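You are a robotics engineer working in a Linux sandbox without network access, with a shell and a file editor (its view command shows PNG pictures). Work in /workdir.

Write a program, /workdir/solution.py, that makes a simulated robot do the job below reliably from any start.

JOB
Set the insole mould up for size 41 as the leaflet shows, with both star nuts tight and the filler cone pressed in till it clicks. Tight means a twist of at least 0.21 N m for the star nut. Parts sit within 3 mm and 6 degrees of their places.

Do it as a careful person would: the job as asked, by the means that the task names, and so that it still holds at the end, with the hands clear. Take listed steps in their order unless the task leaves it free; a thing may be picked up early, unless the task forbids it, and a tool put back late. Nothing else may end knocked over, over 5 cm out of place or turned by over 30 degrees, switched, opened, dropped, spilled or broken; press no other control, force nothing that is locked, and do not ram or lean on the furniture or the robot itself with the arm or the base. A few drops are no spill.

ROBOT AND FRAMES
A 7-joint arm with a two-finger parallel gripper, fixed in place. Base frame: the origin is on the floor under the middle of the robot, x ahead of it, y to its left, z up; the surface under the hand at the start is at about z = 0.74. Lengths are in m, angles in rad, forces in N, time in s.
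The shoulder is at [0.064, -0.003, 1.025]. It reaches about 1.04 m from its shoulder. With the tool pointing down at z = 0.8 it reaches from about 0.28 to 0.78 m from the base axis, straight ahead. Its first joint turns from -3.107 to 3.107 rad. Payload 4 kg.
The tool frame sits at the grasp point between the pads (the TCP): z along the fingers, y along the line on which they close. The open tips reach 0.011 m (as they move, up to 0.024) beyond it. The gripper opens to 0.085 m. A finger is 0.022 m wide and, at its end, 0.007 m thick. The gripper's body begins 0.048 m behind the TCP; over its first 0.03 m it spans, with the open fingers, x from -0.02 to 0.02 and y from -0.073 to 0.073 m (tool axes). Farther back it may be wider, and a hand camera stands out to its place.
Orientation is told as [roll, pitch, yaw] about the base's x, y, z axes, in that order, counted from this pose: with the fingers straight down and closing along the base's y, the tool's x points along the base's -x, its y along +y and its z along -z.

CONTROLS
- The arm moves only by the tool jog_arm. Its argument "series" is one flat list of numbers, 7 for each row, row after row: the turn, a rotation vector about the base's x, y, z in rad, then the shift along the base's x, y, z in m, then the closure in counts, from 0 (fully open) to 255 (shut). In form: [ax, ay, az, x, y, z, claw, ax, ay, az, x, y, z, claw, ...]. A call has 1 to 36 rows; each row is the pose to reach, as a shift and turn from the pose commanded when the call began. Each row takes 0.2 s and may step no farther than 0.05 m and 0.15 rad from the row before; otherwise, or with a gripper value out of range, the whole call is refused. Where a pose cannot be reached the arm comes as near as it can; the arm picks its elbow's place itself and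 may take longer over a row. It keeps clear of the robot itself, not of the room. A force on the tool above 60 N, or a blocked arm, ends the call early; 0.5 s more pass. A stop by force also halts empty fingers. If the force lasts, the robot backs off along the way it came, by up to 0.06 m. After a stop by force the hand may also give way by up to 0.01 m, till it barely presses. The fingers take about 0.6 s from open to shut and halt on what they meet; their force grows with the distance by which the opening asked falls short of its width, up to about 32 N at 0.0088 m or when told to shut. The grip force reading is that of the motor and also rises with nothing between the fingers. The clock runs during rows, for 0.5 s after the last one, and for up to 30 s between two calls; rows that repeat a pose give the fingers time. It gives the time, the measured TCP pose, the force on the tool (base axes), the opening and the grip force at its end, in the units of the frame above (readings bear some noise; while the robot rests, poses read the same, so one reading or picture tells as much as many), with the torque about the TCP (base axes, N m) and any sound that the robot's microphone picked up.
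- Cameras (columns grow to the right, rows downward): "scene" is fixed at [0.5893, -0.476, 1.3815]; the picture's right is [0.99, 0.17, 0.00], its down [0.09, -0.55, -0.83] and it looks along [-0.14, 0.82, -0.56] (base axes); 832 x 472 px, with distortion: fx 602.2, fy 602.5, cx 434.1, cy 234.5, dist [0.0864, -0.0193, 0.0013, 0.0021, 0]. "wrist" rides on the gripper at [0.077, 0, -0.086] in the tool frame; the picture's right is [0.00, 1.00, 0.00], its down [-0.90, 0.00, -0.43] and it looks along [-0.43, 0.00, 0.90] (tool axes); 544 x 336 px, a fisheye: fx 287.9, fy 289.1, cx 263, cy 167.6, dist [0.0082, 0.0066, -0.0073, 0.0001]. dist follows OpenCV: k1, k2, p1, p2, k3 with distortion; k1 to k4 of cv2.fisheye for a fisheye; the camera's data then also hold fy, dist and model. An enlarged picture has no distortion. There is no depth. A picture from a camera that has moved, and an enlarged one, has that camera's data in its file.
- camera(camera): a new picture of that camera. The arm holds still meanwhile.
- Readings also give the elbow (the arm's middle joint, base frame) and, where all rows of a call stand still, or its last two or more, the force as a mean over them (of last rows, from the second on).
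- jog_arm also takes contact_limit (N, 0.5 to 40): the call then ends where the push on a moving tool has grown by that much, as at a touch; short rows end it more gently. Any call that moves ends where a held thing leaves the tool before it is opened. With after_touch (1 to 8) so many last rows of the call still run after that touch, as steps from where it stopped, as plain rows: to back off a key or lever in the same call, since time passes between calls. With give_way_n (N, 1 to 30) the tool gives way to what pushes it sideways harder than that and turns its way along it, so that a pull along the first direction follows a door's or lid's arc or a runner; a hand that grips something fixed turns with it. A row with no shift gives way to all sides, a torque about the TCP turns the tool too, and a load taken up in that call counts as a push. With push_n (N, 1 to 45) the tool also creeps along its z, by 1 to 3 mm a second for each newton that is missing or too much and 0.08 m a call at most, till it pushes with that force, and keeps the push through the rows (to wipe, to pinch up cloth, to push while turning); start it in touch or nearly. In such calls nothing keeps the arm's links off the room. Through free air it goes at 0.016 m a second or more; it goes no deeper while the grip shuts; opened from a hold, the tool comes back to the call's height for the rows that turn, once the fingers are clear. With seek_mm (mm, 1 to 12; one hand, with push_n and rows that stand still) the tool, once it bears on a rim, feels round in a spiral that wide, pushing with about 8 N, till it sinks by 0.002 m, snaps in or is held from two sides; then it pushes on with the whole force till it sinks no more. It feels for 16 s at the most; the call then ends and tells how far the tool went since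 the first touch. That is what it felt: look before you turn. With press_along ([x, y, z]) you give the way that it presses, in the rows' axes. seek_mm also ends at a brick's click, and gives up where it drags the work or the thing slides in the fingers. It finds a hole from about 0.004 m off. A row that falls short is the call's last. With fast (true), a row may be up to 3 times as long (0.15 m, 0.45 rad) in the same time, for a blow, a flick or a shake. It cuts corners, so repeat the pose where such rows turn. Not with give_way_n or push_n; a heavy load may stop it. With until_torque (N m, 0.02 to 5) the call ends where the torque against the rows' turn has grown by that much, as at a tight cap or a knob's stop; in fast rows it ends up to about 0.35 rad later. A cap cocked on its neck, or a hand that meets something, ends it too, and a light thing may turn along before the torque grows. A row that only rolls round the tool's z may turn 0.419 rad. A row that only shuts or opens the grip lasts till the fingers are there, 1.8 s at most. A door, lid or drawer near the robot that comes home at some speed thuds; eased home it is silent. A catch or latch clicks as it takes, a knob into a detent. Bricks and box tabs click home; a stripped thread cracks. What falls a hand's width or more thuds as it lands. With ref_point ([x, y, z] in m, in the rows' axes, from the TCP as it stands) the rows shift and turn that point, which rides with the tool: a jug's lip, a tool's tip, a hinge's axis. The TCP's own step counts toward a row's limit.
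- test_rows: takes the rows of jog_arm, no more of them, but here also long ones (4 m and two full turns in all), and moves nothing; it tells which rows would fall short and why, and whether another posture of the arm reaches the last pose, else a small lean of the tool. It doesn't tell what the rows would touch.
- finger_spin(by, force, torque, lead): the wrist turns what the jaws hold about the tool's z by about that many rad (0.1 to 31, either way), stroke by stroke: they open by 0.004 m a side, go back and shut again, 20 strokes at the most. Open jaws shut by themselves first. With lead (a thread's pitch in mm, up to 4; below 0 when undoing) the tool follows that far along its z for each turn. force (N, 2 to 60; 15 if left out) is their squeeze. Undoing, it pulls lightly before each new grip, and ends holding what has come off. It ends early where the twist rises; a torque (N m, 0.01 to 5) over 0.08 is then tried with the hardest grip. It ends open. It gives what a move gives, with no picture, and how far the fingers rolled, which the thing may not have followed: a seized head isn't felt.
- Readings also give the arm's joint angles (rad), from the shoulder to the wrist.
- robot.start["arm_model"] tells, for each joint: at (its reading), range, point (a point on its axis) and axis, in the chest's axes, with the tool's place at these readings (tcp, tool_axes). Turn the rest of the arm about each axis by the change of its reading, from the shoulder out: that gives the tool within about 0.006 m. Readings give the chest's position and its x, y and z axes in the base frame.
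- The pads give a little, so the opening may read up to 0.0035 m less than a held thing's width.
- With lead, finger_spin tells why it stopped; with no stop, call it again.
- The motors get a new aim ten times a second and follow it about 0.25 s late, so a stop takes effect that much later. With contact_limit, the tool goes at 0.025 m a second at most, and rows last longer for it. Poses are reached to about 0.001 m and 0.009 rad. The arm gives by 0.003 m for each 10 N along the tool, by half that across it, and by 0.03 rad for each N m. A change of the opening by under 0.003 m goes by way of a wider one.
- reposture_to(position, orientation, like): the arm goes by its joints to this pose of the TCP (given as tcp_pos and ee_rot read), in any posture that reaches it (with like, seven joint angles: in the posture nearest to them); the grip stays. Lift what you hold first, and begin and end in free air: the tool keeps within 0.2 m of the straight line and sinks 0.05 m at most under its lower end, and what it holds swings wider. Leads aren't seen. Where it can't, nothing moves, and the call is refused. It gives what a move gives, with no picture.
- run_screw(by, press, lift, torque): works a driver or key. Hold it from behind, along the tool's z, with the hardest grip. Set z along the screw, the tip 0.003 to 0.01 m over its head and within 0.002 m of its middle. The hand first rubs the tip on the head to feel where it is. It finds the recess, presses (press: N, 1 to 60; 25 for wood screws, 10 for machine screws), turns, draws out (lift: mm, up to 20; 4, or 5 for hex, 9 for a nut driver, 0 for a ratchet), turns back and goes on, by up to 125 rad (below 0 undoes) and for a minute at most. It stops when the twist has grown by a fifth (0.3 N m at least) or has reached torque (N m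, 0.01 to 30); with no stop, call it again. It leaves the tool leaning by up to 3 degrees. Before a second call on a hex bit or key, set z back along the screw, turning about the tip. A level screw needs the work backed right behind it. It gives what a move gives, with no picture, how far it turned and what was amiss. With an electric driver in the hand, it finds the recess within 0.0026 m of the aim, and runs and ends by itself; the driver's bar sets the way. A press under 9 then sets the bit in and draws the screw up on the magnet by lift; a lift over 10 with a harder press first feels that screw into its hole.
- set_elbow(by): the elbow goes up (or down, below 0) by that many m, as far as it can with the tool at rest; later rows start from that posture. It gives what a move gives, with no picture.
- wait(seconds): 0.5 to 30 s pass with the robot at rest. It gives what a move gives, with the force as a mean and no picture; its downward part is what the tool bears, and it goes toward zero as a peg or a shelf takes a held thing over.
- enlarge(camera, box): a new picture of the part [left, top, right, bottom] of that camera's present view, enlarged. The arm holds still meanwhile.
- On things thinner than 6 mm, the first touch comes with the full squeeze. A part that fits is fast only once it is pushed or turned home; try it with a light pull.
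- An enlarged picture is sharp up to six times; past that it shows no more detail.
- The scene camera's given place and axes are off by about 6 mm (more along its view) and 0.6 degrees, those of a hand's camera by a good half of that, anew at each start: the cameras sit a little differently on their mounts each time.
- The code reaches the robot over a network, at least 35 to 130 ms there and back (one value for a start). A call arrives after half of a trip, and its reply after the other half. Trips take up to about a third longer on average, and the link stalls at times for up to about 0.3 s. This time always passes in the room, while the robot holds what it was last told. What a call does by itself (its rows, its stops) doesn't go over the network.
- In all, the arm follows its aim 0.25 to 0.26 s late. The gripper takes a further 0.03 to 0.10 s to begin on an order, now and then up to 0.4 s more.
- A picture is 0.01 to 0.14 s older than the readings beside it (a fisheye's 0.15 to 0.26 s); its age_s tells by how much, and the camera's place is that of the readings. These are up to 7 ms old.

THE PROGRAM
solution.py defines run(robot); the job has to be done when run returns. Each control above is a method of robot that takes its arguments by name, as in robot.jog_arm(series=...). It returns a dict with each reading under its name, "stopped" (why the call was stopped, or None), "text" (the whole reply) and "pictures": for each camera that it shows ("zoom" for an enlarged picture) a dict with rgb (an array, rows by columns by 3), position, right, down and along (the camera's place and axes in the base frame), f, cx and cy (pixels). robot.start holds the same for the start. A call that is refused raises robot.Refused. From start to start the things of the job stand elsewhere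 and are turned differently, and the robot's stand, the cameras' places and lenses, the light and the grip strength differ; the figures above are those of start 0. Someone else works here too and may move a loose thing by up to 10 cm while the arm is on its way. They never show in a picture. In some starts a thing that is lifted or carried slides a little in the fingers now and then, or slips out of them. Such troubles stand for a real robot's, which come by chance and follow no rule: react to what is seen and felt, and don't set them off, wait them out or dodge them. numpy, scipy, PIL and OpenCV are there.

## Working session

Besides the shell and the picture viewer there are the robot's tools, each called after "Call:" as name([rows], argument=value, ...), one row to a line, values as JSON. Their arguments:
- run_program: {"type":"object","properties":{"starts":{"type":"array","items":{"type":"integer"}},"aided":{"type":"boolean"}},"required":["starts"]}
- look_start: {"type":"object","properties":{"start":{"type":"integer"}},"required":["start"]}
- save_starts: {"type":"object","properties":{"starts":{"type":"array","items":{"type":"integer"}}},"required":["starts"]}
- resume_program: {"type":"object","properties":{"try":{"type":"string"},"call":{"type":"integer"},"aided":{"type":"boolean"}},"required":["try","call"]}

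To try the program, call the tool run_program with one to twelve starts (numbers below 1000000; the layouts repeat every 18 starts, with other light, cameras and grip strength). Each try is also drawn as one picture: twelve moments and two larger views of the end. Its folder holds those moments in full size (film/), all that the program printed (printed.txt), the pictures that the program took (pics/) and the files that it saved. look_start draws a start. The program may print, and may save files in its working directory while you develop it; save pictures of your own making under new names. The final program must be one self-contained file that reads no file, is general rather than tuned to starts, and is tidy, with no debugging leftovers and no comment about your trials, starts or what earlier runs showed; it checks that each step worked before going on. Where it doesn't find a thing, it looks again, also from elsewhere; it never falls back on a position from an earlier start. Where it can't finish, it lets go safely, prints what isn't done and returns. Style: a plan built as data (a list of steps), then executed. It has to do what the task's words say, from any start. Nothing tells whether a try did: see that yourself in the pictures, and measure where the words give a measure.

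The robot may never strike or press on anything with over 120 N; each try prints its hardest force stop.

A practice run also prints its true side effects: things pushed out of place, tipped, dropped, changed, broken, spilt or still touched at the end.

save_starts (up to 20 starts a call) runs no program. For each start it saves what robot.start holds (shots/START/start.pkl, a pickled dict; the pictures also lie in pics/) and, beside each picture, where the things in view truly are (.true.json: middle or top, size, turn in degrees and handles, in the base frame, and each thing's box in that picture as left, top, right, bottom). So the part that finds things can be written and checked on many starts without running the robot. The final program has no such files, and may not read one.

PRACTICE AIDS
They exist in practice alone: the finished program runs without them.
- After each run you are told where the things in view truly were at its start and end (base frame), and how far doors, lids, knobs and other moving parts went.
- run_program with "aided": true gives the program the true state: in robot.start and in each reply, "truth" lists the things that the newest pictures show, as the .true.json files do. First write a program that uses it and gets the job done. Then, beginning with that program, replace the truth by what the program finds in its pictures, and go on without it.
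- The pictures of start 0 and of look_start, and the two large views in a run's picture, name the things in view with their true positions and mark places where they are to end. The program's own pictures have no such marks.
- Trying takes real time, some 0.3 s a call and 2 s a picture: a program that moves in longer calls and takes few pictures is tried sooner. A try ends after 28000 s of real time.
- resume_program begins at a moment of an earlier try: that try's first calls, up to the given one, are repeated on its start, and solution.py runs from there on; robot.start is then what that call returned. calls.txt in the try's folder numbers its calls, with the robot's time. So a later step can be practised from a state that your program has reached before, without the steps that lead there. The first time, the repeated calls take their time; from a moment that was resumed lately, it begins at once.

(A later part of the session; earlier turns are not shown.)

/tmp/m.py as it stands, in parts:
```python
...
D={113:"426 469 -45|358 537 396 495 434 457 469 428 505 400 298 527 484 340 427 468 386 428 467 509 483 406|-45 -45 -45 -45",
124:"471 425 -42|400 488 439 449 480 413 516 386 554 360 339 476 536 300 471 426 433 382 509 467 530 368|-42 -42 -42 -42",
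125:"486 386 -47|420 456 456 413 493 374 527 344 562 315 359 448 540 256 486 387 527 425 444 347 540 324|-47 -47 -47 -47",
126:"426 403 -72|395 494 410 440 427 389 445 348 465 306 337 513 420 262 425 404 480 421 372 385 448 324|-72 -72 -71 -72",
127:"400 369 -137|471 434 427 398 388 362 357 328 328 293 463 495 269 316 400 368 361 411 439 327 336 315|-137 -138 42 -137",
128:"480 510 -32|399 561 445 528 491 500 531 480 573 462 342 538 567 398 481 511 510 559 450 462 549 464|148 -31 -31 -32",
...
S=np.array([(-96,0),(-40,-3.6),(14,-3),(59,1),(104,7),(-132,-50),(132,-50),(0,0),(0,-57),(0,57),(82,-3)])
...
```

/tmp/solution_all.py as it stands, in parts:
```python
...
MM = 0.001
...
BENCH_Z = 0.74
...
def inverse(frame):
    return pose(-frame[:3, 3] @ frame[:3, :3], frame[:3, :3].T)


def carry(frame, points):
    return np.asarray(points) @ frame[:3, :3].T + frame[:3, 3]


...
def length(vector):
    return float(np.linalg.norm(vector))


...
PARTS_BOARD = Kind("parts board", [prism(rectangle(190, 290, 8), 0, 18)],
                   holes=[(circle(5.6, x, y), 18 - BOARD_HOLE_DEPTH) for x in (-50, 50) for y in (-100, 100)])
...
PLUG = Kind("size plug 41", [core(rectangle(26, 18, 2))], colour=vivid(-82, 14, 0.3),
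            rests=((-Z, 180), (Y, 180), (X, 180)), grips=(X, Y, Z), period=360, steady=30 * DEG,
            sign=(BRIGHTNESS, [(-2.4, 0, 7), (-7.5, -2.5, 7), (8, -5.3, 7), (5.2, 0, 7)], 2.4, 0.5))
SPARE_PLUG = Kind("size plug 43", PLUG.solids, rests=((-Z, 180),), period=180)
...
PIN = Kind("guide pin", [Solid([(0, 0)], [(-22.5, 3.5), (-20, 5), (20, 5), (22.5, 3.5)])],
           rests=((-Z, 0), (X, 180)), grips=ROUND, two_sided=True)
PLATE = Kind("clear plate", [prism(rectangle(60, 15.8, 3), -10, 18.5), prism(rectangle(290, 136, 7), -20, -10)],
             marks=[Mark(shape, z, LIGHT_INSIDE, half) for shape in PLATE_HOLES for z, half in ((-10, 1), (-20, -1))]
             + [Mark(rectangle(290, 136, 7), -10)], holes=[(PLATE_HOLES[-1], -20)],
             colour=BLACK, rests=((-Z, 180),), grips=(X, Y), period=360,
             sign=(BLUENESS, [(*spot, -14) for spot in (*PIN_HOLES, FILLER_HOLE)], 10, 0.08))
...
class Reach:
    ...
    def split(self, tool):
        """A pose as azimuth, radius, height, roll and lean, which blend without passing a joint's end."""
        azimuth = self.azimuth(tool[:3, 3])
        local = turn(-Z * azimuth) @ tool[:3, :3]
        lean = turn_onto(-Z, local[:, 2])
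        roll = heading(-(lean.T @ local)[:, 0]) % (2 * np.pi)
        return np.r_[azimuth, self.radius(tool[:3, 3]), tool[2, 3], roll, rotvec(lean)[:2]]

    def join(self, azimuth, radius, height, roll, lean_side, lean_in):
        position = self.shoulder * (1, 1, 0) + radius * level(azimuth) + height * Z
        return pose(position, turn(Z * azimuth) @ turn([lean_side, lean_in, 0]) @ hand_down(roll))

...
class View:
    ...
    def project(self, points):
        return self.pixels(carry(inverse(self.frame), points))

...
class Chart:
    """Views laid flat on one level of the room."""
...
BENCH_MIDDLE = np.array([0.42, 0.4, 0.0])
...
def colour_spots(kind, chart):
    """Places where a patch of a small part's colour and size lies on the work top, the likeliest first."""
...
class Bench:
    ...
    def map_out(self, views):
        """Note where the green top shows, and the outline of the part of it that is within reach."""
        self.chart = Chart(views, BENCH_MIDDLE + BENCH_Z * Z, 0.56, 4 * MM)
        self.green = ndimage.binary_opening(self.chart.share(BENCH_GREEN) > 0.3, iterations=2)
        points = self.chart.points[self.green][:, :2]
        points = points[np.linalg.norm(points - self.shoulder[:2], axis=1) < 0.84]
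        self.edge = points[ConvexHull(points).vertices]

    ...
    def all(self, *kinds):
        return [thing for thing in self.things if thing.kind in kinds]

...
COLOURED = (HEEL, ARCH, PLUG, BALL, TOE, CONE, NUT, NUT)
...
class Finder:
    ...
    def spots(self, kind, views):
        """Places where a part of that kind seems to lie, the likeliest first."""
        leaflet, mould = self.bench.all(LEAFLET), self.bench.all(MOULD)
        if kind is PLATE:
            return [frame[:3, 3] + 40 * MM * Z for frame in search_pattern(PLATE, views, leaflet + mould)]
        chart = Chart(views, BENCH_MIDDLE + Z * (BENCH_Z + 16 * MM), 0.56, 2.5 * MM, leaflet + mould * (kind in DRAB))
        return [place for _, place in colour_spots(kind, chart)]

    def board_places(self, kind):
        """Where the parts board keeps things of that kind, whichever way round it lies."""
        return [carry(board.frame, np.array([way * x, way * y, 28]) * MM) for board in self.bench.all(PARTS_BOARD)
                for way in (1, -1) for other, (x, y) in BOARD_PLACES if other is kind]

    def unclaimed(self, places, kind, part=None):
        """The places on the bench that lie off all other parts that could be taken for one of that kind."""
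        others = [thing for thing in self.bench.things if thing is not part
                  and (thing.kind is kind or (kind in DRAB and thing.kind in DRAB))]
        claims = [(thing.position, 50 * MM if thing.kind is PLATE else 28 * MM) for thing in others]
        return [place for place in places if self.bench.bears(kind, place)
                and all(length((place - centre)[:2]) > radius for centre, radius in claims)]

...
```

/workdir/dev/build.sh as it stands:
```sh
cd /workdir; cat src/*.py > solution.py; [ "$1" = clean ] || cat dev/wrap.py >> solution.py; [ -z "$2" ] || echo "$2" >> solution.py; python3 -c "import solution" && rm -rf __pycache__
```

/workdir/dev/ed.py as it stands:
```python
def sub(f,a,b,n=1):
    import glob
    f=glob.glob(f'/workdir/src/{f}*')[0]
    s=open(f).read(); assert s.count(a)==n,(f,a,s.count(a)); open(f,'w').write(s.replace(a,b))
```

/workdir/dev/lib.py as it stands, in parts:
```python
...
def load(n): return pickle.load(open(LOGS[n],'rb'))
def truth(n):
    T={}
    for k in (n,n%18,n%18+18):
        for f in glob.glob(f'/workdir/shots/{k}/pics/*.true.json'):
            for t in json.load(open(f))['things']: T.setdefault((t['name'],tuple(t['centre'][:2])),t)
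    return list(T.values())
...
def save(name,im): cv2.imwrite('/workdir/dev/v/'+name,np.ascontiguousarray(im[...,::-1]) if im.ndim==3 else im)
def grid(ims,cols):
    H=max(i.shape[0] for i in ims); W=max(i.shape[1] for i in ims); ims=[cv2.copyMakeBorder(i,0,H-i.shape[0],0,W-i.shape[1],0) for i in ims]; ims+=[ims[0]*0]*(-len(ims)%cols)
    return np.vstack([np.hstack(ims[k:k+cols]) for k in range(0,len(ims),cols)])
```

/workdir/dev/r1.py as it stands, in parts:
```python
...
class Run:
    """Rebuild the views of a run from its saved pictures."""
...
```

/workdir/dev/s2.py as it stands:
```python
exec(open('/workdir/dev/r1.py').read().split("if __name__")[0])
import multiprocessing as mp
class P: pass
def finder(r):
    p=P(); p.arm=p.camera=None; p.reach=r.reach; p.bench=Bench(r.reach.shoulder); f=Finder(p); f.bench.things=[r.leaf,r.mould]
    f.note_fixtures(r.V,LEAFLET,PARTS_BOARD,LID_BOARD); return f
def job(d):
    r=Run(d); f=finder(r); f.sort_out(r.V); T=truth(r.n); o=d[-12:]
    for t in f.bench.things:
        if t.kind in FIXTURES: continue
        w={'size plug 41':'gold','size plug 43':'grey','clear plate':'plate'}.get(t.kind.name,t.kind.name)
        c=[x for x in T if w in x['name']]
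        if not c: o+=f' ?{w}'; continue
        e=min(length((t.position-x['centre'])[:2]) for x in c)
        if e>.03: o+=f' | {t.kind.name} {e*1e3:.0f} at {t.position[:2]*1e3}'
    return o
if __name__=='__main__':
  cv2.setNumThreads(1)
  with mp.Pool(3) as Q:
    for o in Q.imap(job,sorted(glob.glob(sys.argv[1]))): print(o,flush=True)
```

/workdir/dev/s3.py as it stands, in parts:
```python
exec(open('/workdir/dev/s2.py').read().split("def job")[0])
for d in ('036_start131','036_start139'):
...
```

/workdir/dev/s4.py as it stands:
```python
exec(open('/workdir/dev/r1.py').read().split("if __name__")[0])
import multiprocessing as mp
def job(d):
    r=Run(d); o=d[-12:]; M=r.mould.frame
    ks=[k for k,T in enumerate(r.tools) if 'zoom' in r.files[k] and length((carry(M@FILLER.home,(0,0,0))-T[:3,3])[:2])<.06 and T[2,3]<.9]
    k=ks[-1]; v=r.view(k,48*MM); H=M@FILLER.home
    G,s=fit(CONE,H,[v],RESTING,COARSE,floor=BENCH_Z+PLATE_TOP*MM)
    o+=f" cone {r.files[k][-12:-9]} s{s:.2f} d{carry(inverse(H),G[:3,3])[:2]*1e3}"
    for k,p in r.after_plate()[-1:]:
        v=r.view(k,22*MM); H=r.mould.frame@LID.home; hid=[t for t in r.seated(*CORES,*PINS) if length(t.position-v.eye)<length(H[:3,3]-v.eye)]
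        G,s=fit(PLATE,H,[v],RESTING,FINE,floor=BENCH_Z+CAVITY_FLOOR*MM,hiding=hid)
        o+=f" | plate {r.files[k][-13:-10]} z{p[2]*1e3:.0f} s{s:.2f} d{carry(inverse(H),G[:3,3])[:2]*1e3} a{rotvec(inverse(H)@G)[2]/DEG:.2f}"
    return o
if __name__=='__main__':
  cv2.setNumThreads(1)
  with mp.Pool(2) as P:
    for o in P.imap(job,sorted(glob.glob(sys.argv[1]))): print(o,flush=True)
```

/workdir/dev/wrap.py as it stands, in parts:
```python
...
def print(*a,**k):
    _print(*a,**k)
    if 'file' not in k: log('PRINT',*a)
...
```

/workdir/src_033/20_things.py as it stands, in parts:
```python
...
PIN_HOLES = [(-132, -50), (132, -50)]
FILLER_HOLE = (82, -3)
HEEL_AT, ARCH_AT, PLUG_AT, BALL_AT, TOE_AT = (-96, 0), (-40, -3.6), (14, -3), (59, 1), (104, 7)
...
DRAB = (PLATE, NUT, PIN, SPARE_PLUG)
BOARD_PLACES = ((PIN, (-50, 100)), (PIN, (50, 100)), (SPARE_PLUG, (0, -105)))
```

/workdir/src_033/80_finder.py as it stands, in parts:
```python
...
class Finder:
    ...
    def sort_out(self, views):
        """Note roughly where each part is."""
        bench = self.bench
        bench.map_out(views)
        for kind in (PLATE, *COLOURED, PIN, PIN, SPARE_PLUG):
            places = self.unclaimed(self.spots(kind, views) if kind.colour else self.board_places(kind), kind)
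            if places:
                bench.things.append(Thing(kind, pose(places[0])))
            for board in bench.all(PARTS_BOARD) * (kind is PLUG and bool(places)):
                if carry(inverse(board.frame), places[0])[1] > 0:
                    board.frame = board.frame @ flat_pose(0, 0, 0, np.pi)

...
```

```bash
cd /workdir; cat > /tmp/m2.py <<'EOF'
exec(open('/tmp/m.py').read().split("for s,t")[0])
rows=[]
for s,t in D.items():
    m,p,y=(np.array(x.split(),float) for x in t.split('|')); P=p.reshape(-1,2); a=np.radians(m[2])
    R=lambda a:np.array([[np.cos(a),-np.sin(a)],[np.sin(a),np.cos(a)]])
    L=(P-m[:2])@R(a); Q=S.copy()
    if L[8,1]>0: Q[[8,9]]=Q[[9,8]]
    k=[0,1,2,3,4,5,6,8,9]; A=Q[k]-Q[k].mean(0); B=P[k]-P[k].mean(0); a=np.arctan2((A[:,0]*B[:,1]-A[:,1]*B[:,0]).sum(),(A*B).sum())
    c=(m[:2]+P[8]+P[9])/3; L=(P-c)@R(a); rows.append([*L[7],*L[10],*(L[10]-L[7]),*L[5],*L[6]]); print(s,np.round(rows[-1],1),'%.1f'%np.hypot(*(L[10]-(82,-3))))
rows=np.array(rows); print(rows.mean(0).round(2),rows.std(0).round(2))
EOF
python /tmp/m2.py; python - <<'EOF'
import json
j=json.load(open('/workdir/shots/131/pics/000_scene.true.json')); print([k for k in j]); 
for t in j['things']:
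    if 'cone' in t['name'] or 'plate' in t['name']: print(t)
EOF
```

```text
113 [   0.9    0.    84.4   -4.1   83.4   -4.1 -131.9  -49.7  131.8  -50. ] 2.6
124 [  -0.9    1.    81.8   -2.9   82.6   -3.9 -132.6  -49.8  131.6  -49.5] 0.3
125 [  -0.5    0.9   82.4   -2.9   82.9   -3.9 -132.   -49.8  131.9  -49.5] 0.4
126 [  -1.3   -0.6   81.9   -4.    83.2   -3.3 -132.4  -49.9  132.   -50. ] 1.0
127 [   0.7    0.7   83.7   -3.7   83.    -4.4 -131.7  -49.9  132.2  -49.8] 1.8
128 [   0.5    1.1   83.1   -3.    82.6   -4.1 -131.9  -49.2  133.1  -49.7] 1.1
129 [   0.2   -0.2   82.9   -3.5   82.7   -3.2 -132.2  -50.7  132.4  -50.3] 1.0
130 [  -0.8    0.6   81.8   -2.8   82.6   -3.4 -132.4  -49.8  132.2  -49.5] 0.3
131 [   1.4    0.    84.2   -4.8   82.7   -4.8 -131.5  -49.7  132.3  -50. ] 2.8
132 [  -1.4   -0.3   82.1   -3.8   83.5   -3.6 -132.2  -50.3  131.8  -49.8] 0.8
133 [  -0.9   -0.    81.8   -3.3   82.7   -3.3 -132.3  -49.9  131.4  -49.8] 0.3
134 [  -1.8   -0.8   81.7   -4.4   83.6   -3.6 -132.7  -51.   131.5  -50.2] 1.4
135 [  -1.4   -1.4   81.4   -5.2   82.8   -3.7 -132.9  -50.7  132.3  -50.4] 2.3
136 [  -0.4    1.    82.2   -3.1   82.7   -4.  -131.8  -49.8  132.1  -49.5] 0.2
137 [  -0.9    1.    82.4   -3.2   83.3   -4.1 -132.3  -50.5  131.8  -50.2] 0.5
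138 [  -0.5    0.5   83.    -3.8   83.4   -4.3 -132.7  -49.7  131.7  -49.8] 1.3
139 [   0.4    1.4   83.4   -3.4   83.    -4.8 -132.2  -50.   131.7  -49.8] 1.4
140 [  -0.5   -0.5   82.4   -4.1   82.9   -3.6 -131.8  -50.1  132.1  -50.6] 1.2
141 [   0.8   -0.7   83.7   -3.9   82.9   -3.2 -131.9  -50.2  132.1  -50.5] 1.9
[  -0.33    0.19   82.64   -3.68   82.97   -3.87 -132.18  -50.03  132.
  -49.95] [0.9  0.77 0.86 0.65 0.32 0.49 0.38 0.43 0.38 0.33]
['time_s', 'things']
{'name': 'clear mould plate', 'centre': [0.149, 0.676, 0.783], 'size': [0.29, 0.136, 0.04], 'yaw': 42.0, 'tilt': 0, 'foot_top_z': [0.763, 0.803], 'box': [202, 287, 402, 429]}
{'name': 'filler cone', 'centre': [0.715, 0.346, 0.764], 'size': [0.04, 0.038, 0.049], 'yaw': 10.0, 'tilt': 0, 'foot_top_z': [0.74, 0.789], 'box': [408, 141, 423, 162]}
```

```bash
cd /workdir; cat > dev/s5.py <<'EOF'
exec(open('/workdir/dev/s2.py').read().split("def job")[0])
def job(d):
    r=Run(d); f=finder(r); f.bench.map_out(r.V); T=truth(r.n)
    chart=Chart(r.V,BENCH_MIDDLE+Z*(BENCH_Z+16*MM),.56,2.5*MM,[r.leaf]); g=[np.array(t['centre']) for t in T if 'gold' in t['name']][0]
    c=colour_spots(PLUG,chart); rank=[(k,round(s,2)) for k,(s,p) in enumerate(c) if length((p-g)[:2])<.02][:1]
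    other=[round(s,2) for s,p in c if length((p-g)[:2])>=.02][:1]
    b=f.bench.all(PARTS_BOARD); v=max(r.V,key=lambda v:-length(v.project(g)-v.centre)); px=np.int32(v.project(g))
    crop=cv2.resize(cv2.getRectSubPix(v.rgb,(60,60),tuple(map(float,px))),None,fx=2.5,fy=2.5,interpolation=cv2.INTER_CUBIC); cv2.putText(crop,d[-3:],(2,14),0,.5,(0,0,0),1)
    return f"{d[-12:]} {rank} {other} {carry(inverse(b[0].frame),g)*1e3 if b else None}",crop
if __name__=='__main__':
  cv2.setNumThreads(1)
  with mp.Pool(2) as Q: R=Q.map(job,sorted(glob.glob('/workdir/runs/03[56]_start*')))
  print('\n'.join(o for o,_ in R)); save('s5.png',grid([c for _,c in R],7))
EOF
python dev/s5.py
```

```text
035_start113 [(0, 0.63)] [0.27] [-60.73 104.45  25.  ]
035_start124 [(0, 0.72)] [0.17] [-61.92 104.06  25.  ]
035_start125 [(0, 0.93)] [0.21] [-59.67 104.85  25.  ]
035_start126 [(0, 0.9)] [0.22] [-61.99 103.4   25.  ]
035_start127 [(0, 0.95)] [0.27] [-61.   104.94  25.  ]
035_start128 [(0, 0.75)] [0.17] [-61.45 104.96  25.  ]
035_start129 [(0, 0.85)] [0.34] [-60.88 104.8   25.  ]
036_start130 [(0, 0.41)] [0.26] [-62.22 104.47  25.  ]
036_start131 [(4, 0.31)] [0.43] [-59.88 104.09  25.  ]
036_start132 [(0, 0.74)] [0.25] [-60.19 104.47  25.  ]
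036_start133 [(0, 0.97)] [0.24] [-61.42 103.47  25.  ]
036_start134 [(0, 0.69)] [0.17] [-61.47 103.86  25.  ]
036_start135 [(0, 0.71)] [0.27] [-62.07 103.95  25.  ]
036_start136 [(0, 0.96)] [0.24] [-61.66 104.07  25.  ]
036_start137 [(0, 0.75)] [0.18] [-59.83 103.51  25.  ]
036_start138 [(0, 0.65)] [0.18] [-62.2  104.59  25.  ]
036_start139 [(1, 0.51)] [0.63] [-61.28 103.74  25.  ]
036_start140 [(0, 0.82)] [0.17] [-62.63 104.58  25.  ]
036_start141 [(0, 0.61)] [0.26] [-59.23 104.26  25.  ]
```

View /workdir/dev/v/s5.png

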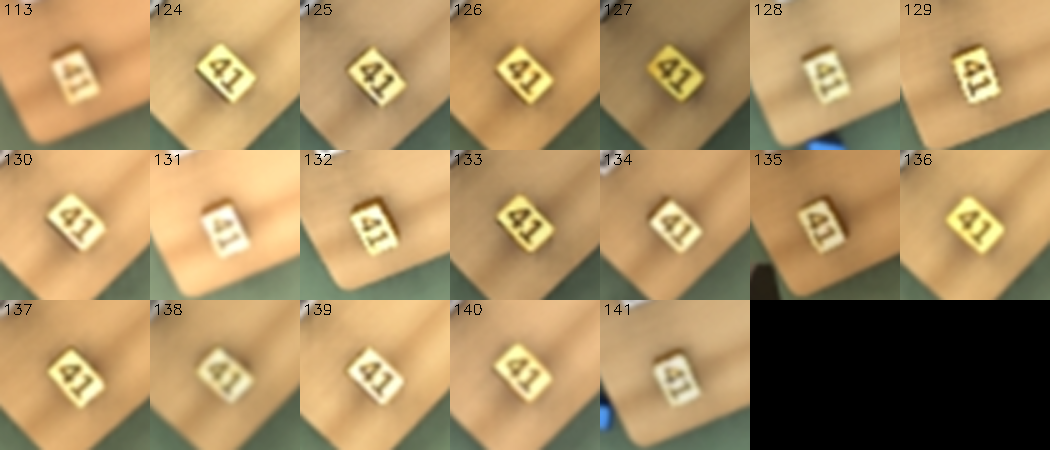

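```bash
cd /workdir; python - <<'EOF'
exec(open('/workdir/dev/ed.py').read())
sub('20',"FILLER_HOLE = (82, -3)","FILLER_HOLE = (83, -3)")
sub('20',"BOARD_PLACES = ((PIN, (-50, 100)), (PIN, (50, 100)), (SPARE_PLUG, (0, -105)))","BOARD_PLACES = ((PIN, (-50, 100)), (PIN, (50, 100)), (SPARE_PLUG, (0, -105)), (PLUG, (61, -104)))")
sub('80','''        """Note roughly where each part is."""
        bench = self.bench
        bench.map_out(views)
        for kind in (PLATE, *COLOURED, PIN, PIN, SPARE_PLUG):
            places = self.unclaimed(self.spots(kind, views) if kind.colour else self.board_places(kind), kind)
''','''        """Note roughly where each part is. A spot where the parts board keeps such a part goes before the others."""
        bench = self.bench
        bench.map_out(views)
        for kind in (PLATE, *COLOURED, PIN, PIN, SPARE_PLUG):
            kept = self.board_places(kind)
            places = self.unclaimed(self.spots(kind, views) if kind.colour else kept, kind)
            places.sort(key=lambda place: all(length((place - other)[:2]) > 20 * MM for other in kept))
''')
EOF
diff -r src src_033; python dev/s2.py '/workdir/runs/03[0256]_start*' | awk '{ if (NF>1) print; else n++ } END {print n, "runs with every first guess within 3 cm"}'; python dev/s4.py '/workdir/runs/03[56]_start*'
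```

```text
diff -r src/20_things.py src_033/20_things.py
207c207
< FILLER_HOLE = (83, -3)
---
> FILLER_HOLE = (82, -3)
266c266
< BOARD_PLACES = ((PIN, (-50, 100)), (PIN, (50, 100)), (SPARE_PLUG, (0, -105)), (PLUG, (61, -104)))
---
> BOARD_PLACES = ((PIN, (-50, 100)), (PIN, (50, 100)), (SPARE_PLUG, (0, -105)))
diff -r src/80_finder.py src_033/80_finder.py
135c135
<         """Note roughly where each part is. A spot where the parts board keeps such a part goes before the others."""
---
>         """Note roughly where each part is."""
139,141c139
<             kept = self.board_places(kind)
<             places = self.unclaimed(self.spots(kind, views) if kind.colour else kept, kind)
<             places.sort(key=lambda place: all(length((place - other)[:2]) > 20 * MM for other in kept))
---
>             places = self.unclaimed(self.spots(kind, views) if kind.colour else self.board_places(kind), kind)
43 runs with every first guess within 3 cm
035_start113 cone 397 s0.98 d[ 1.   -1.26] | plate 293 z103 s0.47 d[0.42 0.28] a-1.10
035_start124 cone 406 s0.97 d[-1.42 -0.02] | plate 295 z99 s0.60 d[-0.71  1.  ] a-0.59
035_start125 cone 403 s1.00 d[-1.21 -0.76] | plate 286 z101 s0.63 d[-0.42  0.82] a-0.16
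035_start126 cone 379 s0.98 d[-1.32 -0.68] | plate 272 z103 s0.59 d[-0.22 -0.8 ] a-0.21
035_start127 cone 475 s0.96 d[ 0.27 -0.17] | plate 309 z103 s0.67 d[ 0.38 -0.03] a0.14
035_start128 cone 448 s1.00 d[ 0.15 -0.75] | plate 342 z104 s0.61 d[0.96 0.27] a-0.19
035_start129 cone 376 s0.96 d[-0.25 -0.09] | plate 278 z106 s0.65 d[-0.35  0.49] a-0.25
036_start130 cone 539 s1.00 d[1.86 0.84] | plate 410 z100 s0.51 d[ 1.04 -0.64] a0.44
036_start131 cone 579 s0.98 d[ 0.43 -1.76] | plate 444 z101 s0.51 d[0.42 0.5 ] a-1.04
036_start132 cone 437 s0.98 d[-1.33 -0.9 ] | plate 337 z102 s0.61 d[-1.32  0.2 ] a-0.71
036_start133 cone 416 s0.99 d[-1.35 -0.9 ] | plate 299 z108 s0.55 d[-0.35 -1.12] a-0.50
036_start134 cone 471 s0.99 d[-1.07 -1.32] | plate 340 z101 s0.58 d[-0.43 -1.41] a-0.85
036_start135 cone 406 s0.98 d[-0.94 -2.02] | plate 301 z101 s0.62 d[-0.55 -0.6 ] a-0.53
036_start136 cone 392 s0.98 d[-0.58  0.01] | plate 289 z108 s0.65 d[-0.11  0.37] a-0.26
036_start137 cone 414 s0.97 d[-1.37 -0.02] | plate 305 z104 s0.68 d[-0.49  1.16] a-0.57
036_start138 cone 400 s0.98 d[-0.07 -0.16] | plate 286 z101 s0.50 d[ 0.54 -0.13] a0.01
036_start139 cone 610 s0.84 d[-0.47  0.12] | plate 480 z101 s0.59 d[-0.48  1.08] a-0.19
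036_start140 cone 436 s0.98 d[-1.04 -0.67] | plate 342 z102 s0.63 d[-0.99  0.55] a-0.36
036_start141 cone 473 s0.99 d[ 0.47 -1.4 ] | plate 372 z102 s0.67 d[1.26 0.03] a-0.55
```

```bash
cd /workdir; sh dev/build.sh clean; cp -r src src_037; cp solution.py dev/clean_037.py; md5sum solution.py; awk 'length>120' solution.py | wc -l; grep -n "open(\|pickle\|truth" solution.py
```

```text
c609cd246cd283ee2c020a54a3b19d22  solution.py
0
```

Call:
run_program(starts=[142,143,144,145,146,147,148,149,150])

```text
start 142: the program ran to its end; ended at 909 s after 355 calls; force stops 0; side effects: none; picture: runs/038_start142/film.png
truly, at the start (base frame, m): insole mould middle [0.471, 0.425, 0.767], turned -42.0 degrees; heel core middle [0.783, 0.173, 0.747], turned 66.0 degrees; arch core middle [0.757, 0.324, 0.747], turned 169.0 degrees; gold size plug middle [0.607, 0.083, 0.765], turned -45.0 degrees; ball core middle [0.582, 0.207, 0.765], turned -45.0 degrees; toe core middle [0.486, 0.222, 0.747], turned 121.0 degrees; guide pin middle [0.674, 0.306, 0.767], turned 135.0 degrees; guide pin middle [0.745, 0.235, 0.767], turned 135.0 degrees; clear mould plate middle [0.183, 0.667, 0.783], turned 49.0 degrees; star nut middle [0.386, 0.272, 0.749], turned -36.0 degrees; star nut middle [0.308, 0.403, 0.749], turned 164.0 degrees; filler cone middle [0.577, 0.493, 0.764], turned 47.0 degrees; grey size plug middle [0.564, 0.126, 0.765], turned -45.0 degrees; mould parts board middle [0.639, 0.2, 0.749], turned -45.0 degrees
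truly, at the end (base frame, m): insole mould middle [0.471, 0.425, 0.767], turned -42.0 degrees; heel core middle [0.4, 0.489, 0.761], turned 173.0 degrees; arch core middle [0.439, 0.449, 0.761], turned -42.0 degrees; gold size plug middle [0.479, 0.413, 0.761], turned -42.0 degrees; ball core middle [0.516, 0.386, 0.761], turned 138.0 degrees; toe core middle [0.553, 0.361, 0.761], turned 126.0 degrees; guide pin middle [0.34, 0.476, 0.776], turned 141.0 degrees; guide pin middle [0.536, 0.3, 0.776], turned 137.0 degrees; clear mould plate middle [0.472, 0.425, 0.789], turned -42.0 degrees; star nut middle [0.433, 0.383, 0.788], turned -60.0 degrees; star nut middle [0.509, 0.467, 0.788], turned 118.0 degrees; filler cone middle [0.531, 0.367, 0.795], turned 50.0 degrees; mould parts board middle [0.639, 0.2, 0.749], turned -45.0 degrees; grey size plug middle [0.564, 0.126, 0.765], turned -45.0 degrees; mould leaflet middle [0.656, 0.624, 0.873], turned -48.0 degrees
done: the mould is set up for size 41

start 143: the program ran to its end; ended at 864 s after 324 calls; force stops 0; side effects: none; picture: runs/038_start143/film.png
truly, at the start (base frame, m): insole mould middle [0.486, 0.386, 0.767], turned -47.0 degrees; heel core middle [0.675, 0.38, 0.747], turned -160.0 degrees; arch core middle [0.676, -0.033, 0.747], turned -112.0 degrees; gold size plug middle [0.617, 0.048, 0.765], turned -48.0 degrees; ball core middle [0.599, 0.172, 0.765], turned -48.0 degrees; toe core middle [0.357, 0.32, 0.747], turned -116.0 degrees; guide pin middle [0.695, 0.267, 0.767], turned 132.0 degrees; guide pin middle [0.762, 0.193, 0.767], turned 132.0 degrees; clear mould plate middle [0.233, 0.593, 0.769], turned 141.0 degrees; star nut middle [0.233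, 0.429, 0.758], turned 22.0 degrees; star nut middle [0.468, 0.212, 0.749], turned 152.0 degrees; filler cone middle [0.864, 0.134, 0.764], turned 76.0 degrees; grey size plug middle [0.577, 0.092, 0.765], turned -48.0 degrees; mould parts board middle [0.655, 0.163, 0.749], turned -48.0 degrees; mould leaflet middle [0.673, 0.623, 0.873], turned -51.0 degrees
truly, at the end (base frame, m): insole mould middle [0.486, 0.386, 0.767], turned -47.0 degrees; heel core middle [0.42, 0.456, 0.761], turned 171.0 degrees; arch core middle [0.456, 0.413, 0.761], turned -46.0 degrees; gold size plug middle [0.494, 0.374, 0.761], turned -46.0 degrees; ball core middle [0.527, 0.344, 0.761], turned -46.0 degrees; toe core middle [0.563, 0.315, 0.761], turned -112.0 degrees; guide pin middle [0.359, 0.448, 0.776], turned 134.0 degrees; guide pin middle [0.54, 0.256, 0.776], turned 134.0 degrees; clear mould plate middle [0.486, 0.386, 0.789], turned -47.0 degrees; star nut middle [0.527, 0.425, 0.788], turned -6.0 degrees; star nut middle [0.445, 0.347, 0.788], turned 115.0 degrees; filler cone middle [0.54, 0.323, 0.795], turned 76.0 degrees; mould parts board middle [0.655, 0.163, 0.749], turned -48.0 degrees; grey size plug middle [0.577, 0.092, 0.765], turned -48.0 degrees; mould leaflet middle [0.673, 0.623, 0.873], turned -51.0 degrees; mould lid board middle [0.257, 0.609, 0.751], turned -43.0 degrees
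done: the mould is set up for size 41

start 144: the program ran to its end; ended at 964 s after 397 calls; force stops 0; side effects: none; picture: runs/038_start144/film.png
truly, at the start (base frame, m): insole mould middle [0.426, 0.403, 0.767], turned -72.0 degrees; heel core middle [0.686, 0.071, 0.747], turned 23.0 degrees; arch core middle [0.806, 0.274, 0.747], turned 42.0 degrees; gold size plug middle [0.607, 0.083, 0.765], turned -45.0 degrees; ball core middle [0.582, 0.207, 0.765], turned -45.0 degrees; toe core middle [0.706, 0.247, 0.765], turned -152.0 degrees; guide pin middle [0.674, 0.306, 0.767], turned 135.0 degrees; guide pin middle [0.745, 0.235, 0.767], turned 135.0 degrees; clear mould plate middle [0.164, 0.685, 0.783], turned 45.0 degrees; star nut middle [0.179, 0.544, 0.758], turned -87.0 degrees; star nut middle [0.592, 0.476, 0.749], turned -64.0 degrees; filler cone middle [0.805, 0.144, 0.764], turned 7.0 degrees; grey size plug middle [0.564, 0.126, 0.765], turned -45.0 degrees; mould parts board middle [0.639, 0.2, 0.749], turned -45.0 degrees
truly, at the end (base frame, m): insole mould middle [0.426, 0.403, 0.767], turned -72.0 degrees; heel core middle [0.395, 0.494, 0.761], turned 86.0 degrees; arch core middle [0.41, 0.44, 0.761], turned -72.0 degrees; gold size plug middle [0.427, 0.389, 0.761], turned -72.0 degrees; ball core middle [0.445, 0.348, 0.761], turned -72.0 degrees; toe core middle [0.465, 0.307, 0.761], turned -146.0 degrees; guide pin middle [0.337, 0.512, 0.776], turned 140.0 degrees; guide pin middle [0.42, 0.262, 0.776], turned 141.0 degrees; clear mould plate middle [0.427, 0.402, 0.789], turned -72.0 degrees; star nut middle [0.48, 0.421, 0.788], turned -92.0 degrees; star nut middle [0.372, 0.385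, 0.788], turned -90.0 degrees; filler cone middle [0.449, 0.322, 0.795], turned 10.0 degrees; grey size plug middle [0.564, 0.126, 0.765], turned -45.0 degrees; mould parts board middle [0.639, 0.2, 0.749], turned -45.0 degrees; mould leaflet middle [0.655, 0.621, 0.873], turned -45.0 degrees
done: the mould is set up for size 41

start 145: the program ran to its end; ended at 888 s after 345 calls; force stops 0; side effects: none; picture: runs/038_start145/film.png
truly, at the start (base frame, m): insole mould middle [0.4, 0.369, 0.767], turned -137.0 degrees; heel core middle [0.576, 0.365, 0.747], turned 63.0 degrees; arch core middle [0.681, 0.103, 0.747], turned -70.0 degrees; gold size plug middle [0.528, 0.074, 0.765], turned -45.0 degrees; ball core middle [0.502, 0.198, 0.765], turned -45.0 degrees; toe core middle [0.702, 0.209, 0.765], turned 8.0 degrees; guide pin middle [0.594, 0.297, 0.767], turned 135.0 degrees; guide pin middle [0.665, 0.227, 0.767], turned 135.0 degrees; clear mould plate middle [0.055, 0.728, 0.768], turned -44.0 degrees; star nut middle [0.266, 0.525, 0.749], turned 26.0 degrees; star nut middle [0.189, 0.419, 0.749], turned -125.0 degrees; filler cone middle [0.655, 0.368, 0.755], turned -56.0 degrees; mould lid board middle [0.147, 0.635, 0.751], turned -45.0 degrees
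truly, at the end (base frame, m): insole mould middle [0.4, 0.369, 0.767], turned -137.0 degrees; heel core middle [0.47, 0.434, 0.761], turned 91.0 degrees; arch core middle [0.427, 0.399, 0.761], turned -137.0 degrees; gold size plug middle [0.387, 0.361, 0.761], turned -137.0 degrees; ball core middle [0.357, 0.328, 0.761], turned 43.0 degrees; toe core middle [0.328, 0.293, 0.761], turned 7.0 degrees; guide pin middle [0.463, 0.495, 0.776], turned 127.0 degrees; guide pin middle [0.269, 0.317, 0.776], turned 130.0 degrees; clear mould plate middle [0.4, 0.37, 0.789], turned -137.0 degrees; star nut middle [0.361, 0.411, 0.788], turned 26.0 degrees; star nut middle [0.438, 0.327, 0.788], turned -156.0 degrees; filler cone middle [0.337, 0.317, 0.795], turned 103.0 degrees; grey size plug middle [0.485, 0.116, 0.765], turned -45.0 degrees; mould parts board middle [0.559, 0.191, 0.749], turned -45.0 degrees; mould leaflet middle [0.629, 0.593, 0.873], turned -34.0 degrees; mould lid board middle [0.147, 0.635, 0.751], turned -45.0 degrees
done: the mould is set up for size 41

start 146: the program ran to its end; ended at 1003 s after 385 calls; force stops 0; side effects: none; picture: runs/038_start146/film.png
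truly, at the start (base frame, m): insole mould middle [0.481, 0.51, 0.767], turned -32.0 degrees; heel core middle [0.75, 0.168, 0.747], turned -8.0 degrees; arch core middle [0.636, 0.097, 0.747], turned 123.0 degrees; gold size plug middle [0.607, 0.154, 0.765], turned -45.0 degrees; ball core middle [0.582, 0.278, 0.765], turned -45.0 degrees; toe core middle [0.676, 0.156, 0.747], turned 17.0 degrees; guide pin middle [0.674, 0.377, 0.767], turned 135.0 degrees; guide pin middle [0.745, 0.306, 0.767], turned 135.0 degrees; clear mould plate middle [0.156, 0.725, 0.783], turned 45.0 degrees; star nut middle [0.197, 0.507, 0.749], turned 129.0 degrees; star nut middle [0.365, 0.351, 0.749], turned -103.0 degrees; filler cone middle [0.839, 0.246, 0.764], turned 52.0 degrees; grey size plug middle [0.564, 0.197, 0.765], turned -45.0 degrees
truly, at the end (base frame, m): insole mould middle [0.48, 0.51, 0.767], turned -32.0 degrees; heel core middle [0.399, 0.561, 0.761], turned -41.0 degrees; arch core middle [0.445, 0.529, 0.761], turned 148.0 degrees; gold size plug middle [0.491, 0.5, 0.761], turned -32.0 degrees; ball core middle [0.531, 0.48, 0.761], turned -32.0 degrees; toe core middle [0.573, 0.461, 0.761], turned -121.0 degrees; guide pin middle [0.342, 0.537, 0.776], turned 135.0 degrees; guide pin middle [0.566, 0.398, 0.776], turned 135.0 degrees; clear mould plate middle [0.481, 0.511, 0.789], turned -32.0 degrees; star nut middle [0.51, 0.559, 0.788], turned 70.0 degrees; star nut middle [0.45, 0.462, 0.788], turned -112.0 degrees; filler cone middle [0.549, 0.464, 0.795], turned -29.0 degrees; mould leaflet middle [0.704, 0.662, 0.873], turned -48.0 degrees; mould parts board middle [0.639, 0.271, 0.749], turned -45.0 degrees; grey size plug middle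 [0.564, 0.197, 0.765], turned -45.0 degrees; mould lid board middle [0.186, 0.695, 0.751], turned -45.0 degrees
done: the mould is set up for size 41

start 147: the program ran to its end; ended at 849 s after 328 calls; force stops 0; side effects: none; picture: runs/038_start147/film.png
truly, at the start (base frame, m): insole mould middle [0.443, 0.536, 0.767], turned 137.0 degrees; heel core middle [0.76, 0.332, 0.765], turned -68.0 degrees; arch core middle [0.34, 0.34, 0.747], turned 153.0 degrees; gold size plug middle [0.566, 0.194, 0.765], turned -47.0 degrees; ball core middle [0.545, 0.318, 0.765], turned -47.0 degrees; toe core middle [0.293, 0.526, 0.747], turned 130.0 degrees; guide pin middle [0.641, 0.414, 0.767], turned 133.0 degrees; guide pin middle [0.709, 0.341, 0.767], turned 133.0 degrees; clear mould plate middle [0.171, 0.769, 0.783], turned 43.0 degrees; star nut middle [0.225, 0.606, 0.758], turned -109.0 degrees; star nut middle [0.269, 0.661, 0.758], turned 176.0 degrees; filler cone middle [0.75, 0.234, 0.764], turned -117.0 degrees; grey size plug middle [0.525, 0.238, 0.765], turned -47.0 degrees; mould parts board middle [0.602, 0.309, 0.749], turned -47.0 degrees
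truly, at the end (base frame, m): insole mould middle [0.443, 0.536, 0.767], turned 137.0 degrees; heel core middle [0.513, 0.47, 0.761], turned -64.0 degrees; arch core middle [0.474, 0.511, 0.761], turned 137.0 degrees; gold size plug middle [0.434, 0.547, 0.761], turned 137.0 degrees; ball core middle [0.399, 0.575, 0.761], turned -43.0 degrees; toe core middle [0.362, 0.602, 0.761], turned 128.0 degrees; guide pin middle [0.573, 0.482, 0.776], turned 132.0 degrees; guide pin middle [0.38, 0.663, 0.776], turned 168.0 degrees; clear mould plate middle [0.442, 0.536, 0.789], turned 137.0 degrees; star nut middle [0.404, 0.494, 0.788], turned -124.0 degrees; star nut middle [0.482, 0.578, 0.788], turned 118.0 degrees; filler cone middle [0.384, 0.595, 0.795], turned -114.0 degrees; mould leaflet middle [0.587, 0.774, 0.873], turned -51.0 degrees; mould lid board middle [0.2, 0.738, 0.751], turned -47.0 degrees; mould parts board middle [0.602, 0.309, 0.749], turned -47.0 degrees; grey size plug middle [0.525, 0.238, 0.765], turned -47.0 degrees
done: the mould is set up for size 41

start 148: the program ran to its end; ended at 961 s after 386 calls; force stops 0; side effects: none; picture: runs/038_start148/film.png
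truly, at the start (base frame, m): insole mould middle [0.449, 0.423, 0.767], turned -56.0 degrees; heel core middle [0.471, 0.202, 0.747], turned -68.0 degrees; arch core middle [0.635, 0.239, 0.765], turned 37.0 degrees; gold size plug middle [0.607, 0.083, 0.765], turned -45.0 degrees; ball core middle [0.582, 0.207, 0.765], turned -45.0 degrees; toe core middle [0.767, 0.333, 0.747], turned 42.0 degrees; guide pin middle [0.674, 0.306, 0.767], turned 135.0 degrees; guide pin middle [0.745, 0.235, 0.767], turned 135.0 degrees; clear mould plate middle [0.145, 0.684, 0.783], turned 56.0 degrees; star nut middle [0.443, 0.622, 0.749], turned -53.0 degrees; star nut middle [0.335, 0.316, 0.749], turned 48.0 degrees; filler cone middle [0.817, 0.249, 0.764], turned -50.0 degrees; grey size plug middle [0.564, 0.126, 0.765], turned -45.0 degrees; mould parts board middle [0.639, 0.2, 0.749], turned -45.0 degrees
truly, at the end (base frame, m): insole mould middle [0.449, 0.423, 0.767], turned -56.0 degrees; heel core middle [0.395, 0.503, 0.761], turned 38.0 degrees; arch core middle [0.424, 0.454, 0.761], turned -57.0 degrees; gold size plug middle [0.454, 0.409, 0.761], turned -56.0 degrees; ball core middle [0.483, 0.374, 0.761], turned -57.0 degrees; toe core middle [0.513, 0.341, 0.761], turned 134.0 degrees; guide pin middle [0.333, 0.504, 0.776], turned 135.0 degrees; guide pin middle [0.482, 0.286, 0.776], turned 135.0 degrees; clear mould plate middle [0.449, 0.422, 0.789], turned -56.0 degrees; star nut middle [0.496, 0.455, 0.788], turned -74.0 degrees; star nut middle [0.402, 0.391, 0.788], turned 45.0 degrees; filler cone middle [0.492, 0.351, 0.795], turned -47.0 degrees; mould parts board middle [0.638, 0.2, 0.749], turned -45.0 degrees; grey size plug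 middle [0.564, 0.126, 0.765], turned -45.0 degrees; mould leaflet middle [0.614, 0.667, 0.873], turned -43.0 degrees
done: the mould is set up for size 41

start 149: the program ran to its end; ended at 933 s after 375 calls; force stops 0; side effects: none; picture: runs/038_start149/film.png
truly, at the start (base frame, m): insole mould middle [0.426, 0.469, 0.767], turned -45.0 degrees; heel core middle [0.441, 0.158, 0.747], turned 179.0 degrees; arch core middle [0.758, 0.174, 0.747], turned -153.0 degrees; gold size plug middle [0.571, 0.119, 0.765], turned -45.0 degrees; ball core middle [0.547, 0.243, 0.765], turned -45.0 degrees; toe core middle [0.524, 0.54, 0.747], turned 120.0 degrees; guide pin middle [0.639, 0.342, 0.767], turned 135.0 degrees; guide pin middle [0.709, 0.271, 0.767], turned 135.0 degrees; clear mould plate middle [0.149, 0.676, 0.783], turned 42.0 degrees; star nut middle [0.33, 0.373, 0.749], turned 171.0 degrees; star nut middle [0.236, 0.432, 0.749], turned 32.0 degrees; filler cone middle [0.715, 0.346, 0.764], turned 10.0 degrees; grey size plug middle [0.529, 0.161, 0.765], turned -45.0 degrees; mould parts board middle [0.603, 0.235, 0.749], turned -45.0 degrees
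truly, at the end (base frame, m): insole mould middle [0.427, 0.469, 0.767], turned -45.0 degrees; heel core middle [0.359, 0.536, 0.761], turned -164.0 degrees; arch core middle [0.396, 0.495, 0.761], turned -45.0 degrees; gold size plug middle [0.435, 0.457, 0.761], turned -45.0 degrees; ball core middle [0.469, 0.428, 0.761], turned -45.0 degrees; toe core middle [0.505, 0.4, 0.761], turned 121.0 degrees; guide pin middle [0.298, 0.527, 0.776], turned 124.0 degrees; guide pin middle [0.484, 0.34, 0.776], turned 124.0 degrees; clear mould plate middle [0.426, 0.468, 0.789], turned -45.0 degrees; star nut middle [0.386, 0.429, 0.788], turned 177.0 degrees; star nut middle [0.467, 0.509, 0.788], turned -5.0 degrees; filler cone middle [0.482, 0.406, 0.795], turned 13.0 degrees; mould parts board middle [0.603, 0.235, 0.749], turned -45.0 degrees; grey size plug middle [0.529, 0.161, 0.765], turned -45.0 degrees; mould leaflet middle [0.57, 0.709, 0.873], turned -51.0 degrees; mould lid board middle [0.177, 0.644, 0.751], turned -48.0 degrees
done: the mould is set up for size 41

start 150: the program ran to its end; ended at 925 s after 382 calls; force stops 0; side effects: none; picture: runs/038_start150/film.png
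truly, at the start (base frame, m): insole mould middle [0.422, 0.46, 0.767], turned -56.0 degrees; heel core middle [0.339, 0.27, 0.747], turned -115.0 degrees; arch core middle [0.621, 0.37, 0.75], turned 132.0 degrees; gold size plug middle [0.536, 0.083, 0.765], turned -45.0 degrees; ball core middle [0.511, 0.207, 0.765], turned -45.0 degrees; toe core middle [0.236, 0.359, 0.747], turned 56.0 degrees; guide pin middle [0.603, 0.306, 0.767], turned 135.0 degrees; guide pin middle [0.674, 0.235, 0.767], turned 135.0 degrees; clear mould plate middle [0.115, 0.679, 0.783], turned 43.0 degrees; star nut middle [0.295, 0.636, 0.758], turned 26.0 degrees; star nut middle [0.152, 0.567, 0.758], turned 126.0 degrees; filler cone middle [0.458, 0.085, 0.764], turned -51.0 degrees; grey size plug middle [0.494, 0.126, 0.765], turned -45.0 degrees; mould parts board middle [0.568, 0.2, 0.749], turned -45.0 degrees
truly, at the end (base frame, m): insole mould middle [0.422, 0.46, 0.767], turned -56.0 degrees; heel core middle [0.368, 0.539, 0.761], turned -114.0 degrees; arch core middle [0.396, 0.491, 0.761], turned -56.0 degrees; gold size plug middle [0.428, 0.446, 0.761], turned -56.0 degrees; ball core middle [0.456, 0.411, 0.761], turned -56.0 degrees; toe core middle [0.486, 0.378, 0.761], turned 63.0 degrees; guide pin middle [0.306, 0.54, 0.776], turned 136.0 degrees; guide pin middle [0.455, 0.322, 0.776], turned 136.0 degrees; clear mould plate middle [0.422, 0.459, 0.789], turned -55.0 degrees; star nut middle [0.375, 0.428, 0.788], turned -17.0 degrees; star nut middle [0.469, 0.492, 0.788], turned 105.0 degrees; filler cone middle [0.466, 0.389, 0.795], turned -48.0 degrees; mould leaflet middle [0.577, 0.627, 0.873], turned -48.0 degrees; mould parts board middle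 [0.568, 0.2, 0.749], turned -45.0 degrees; grey size plug middle [0.494, 0.126, 0.765], turned -45.0 degrees
setback: the arch core left the fingers
done: the mould is set up for size 41
```

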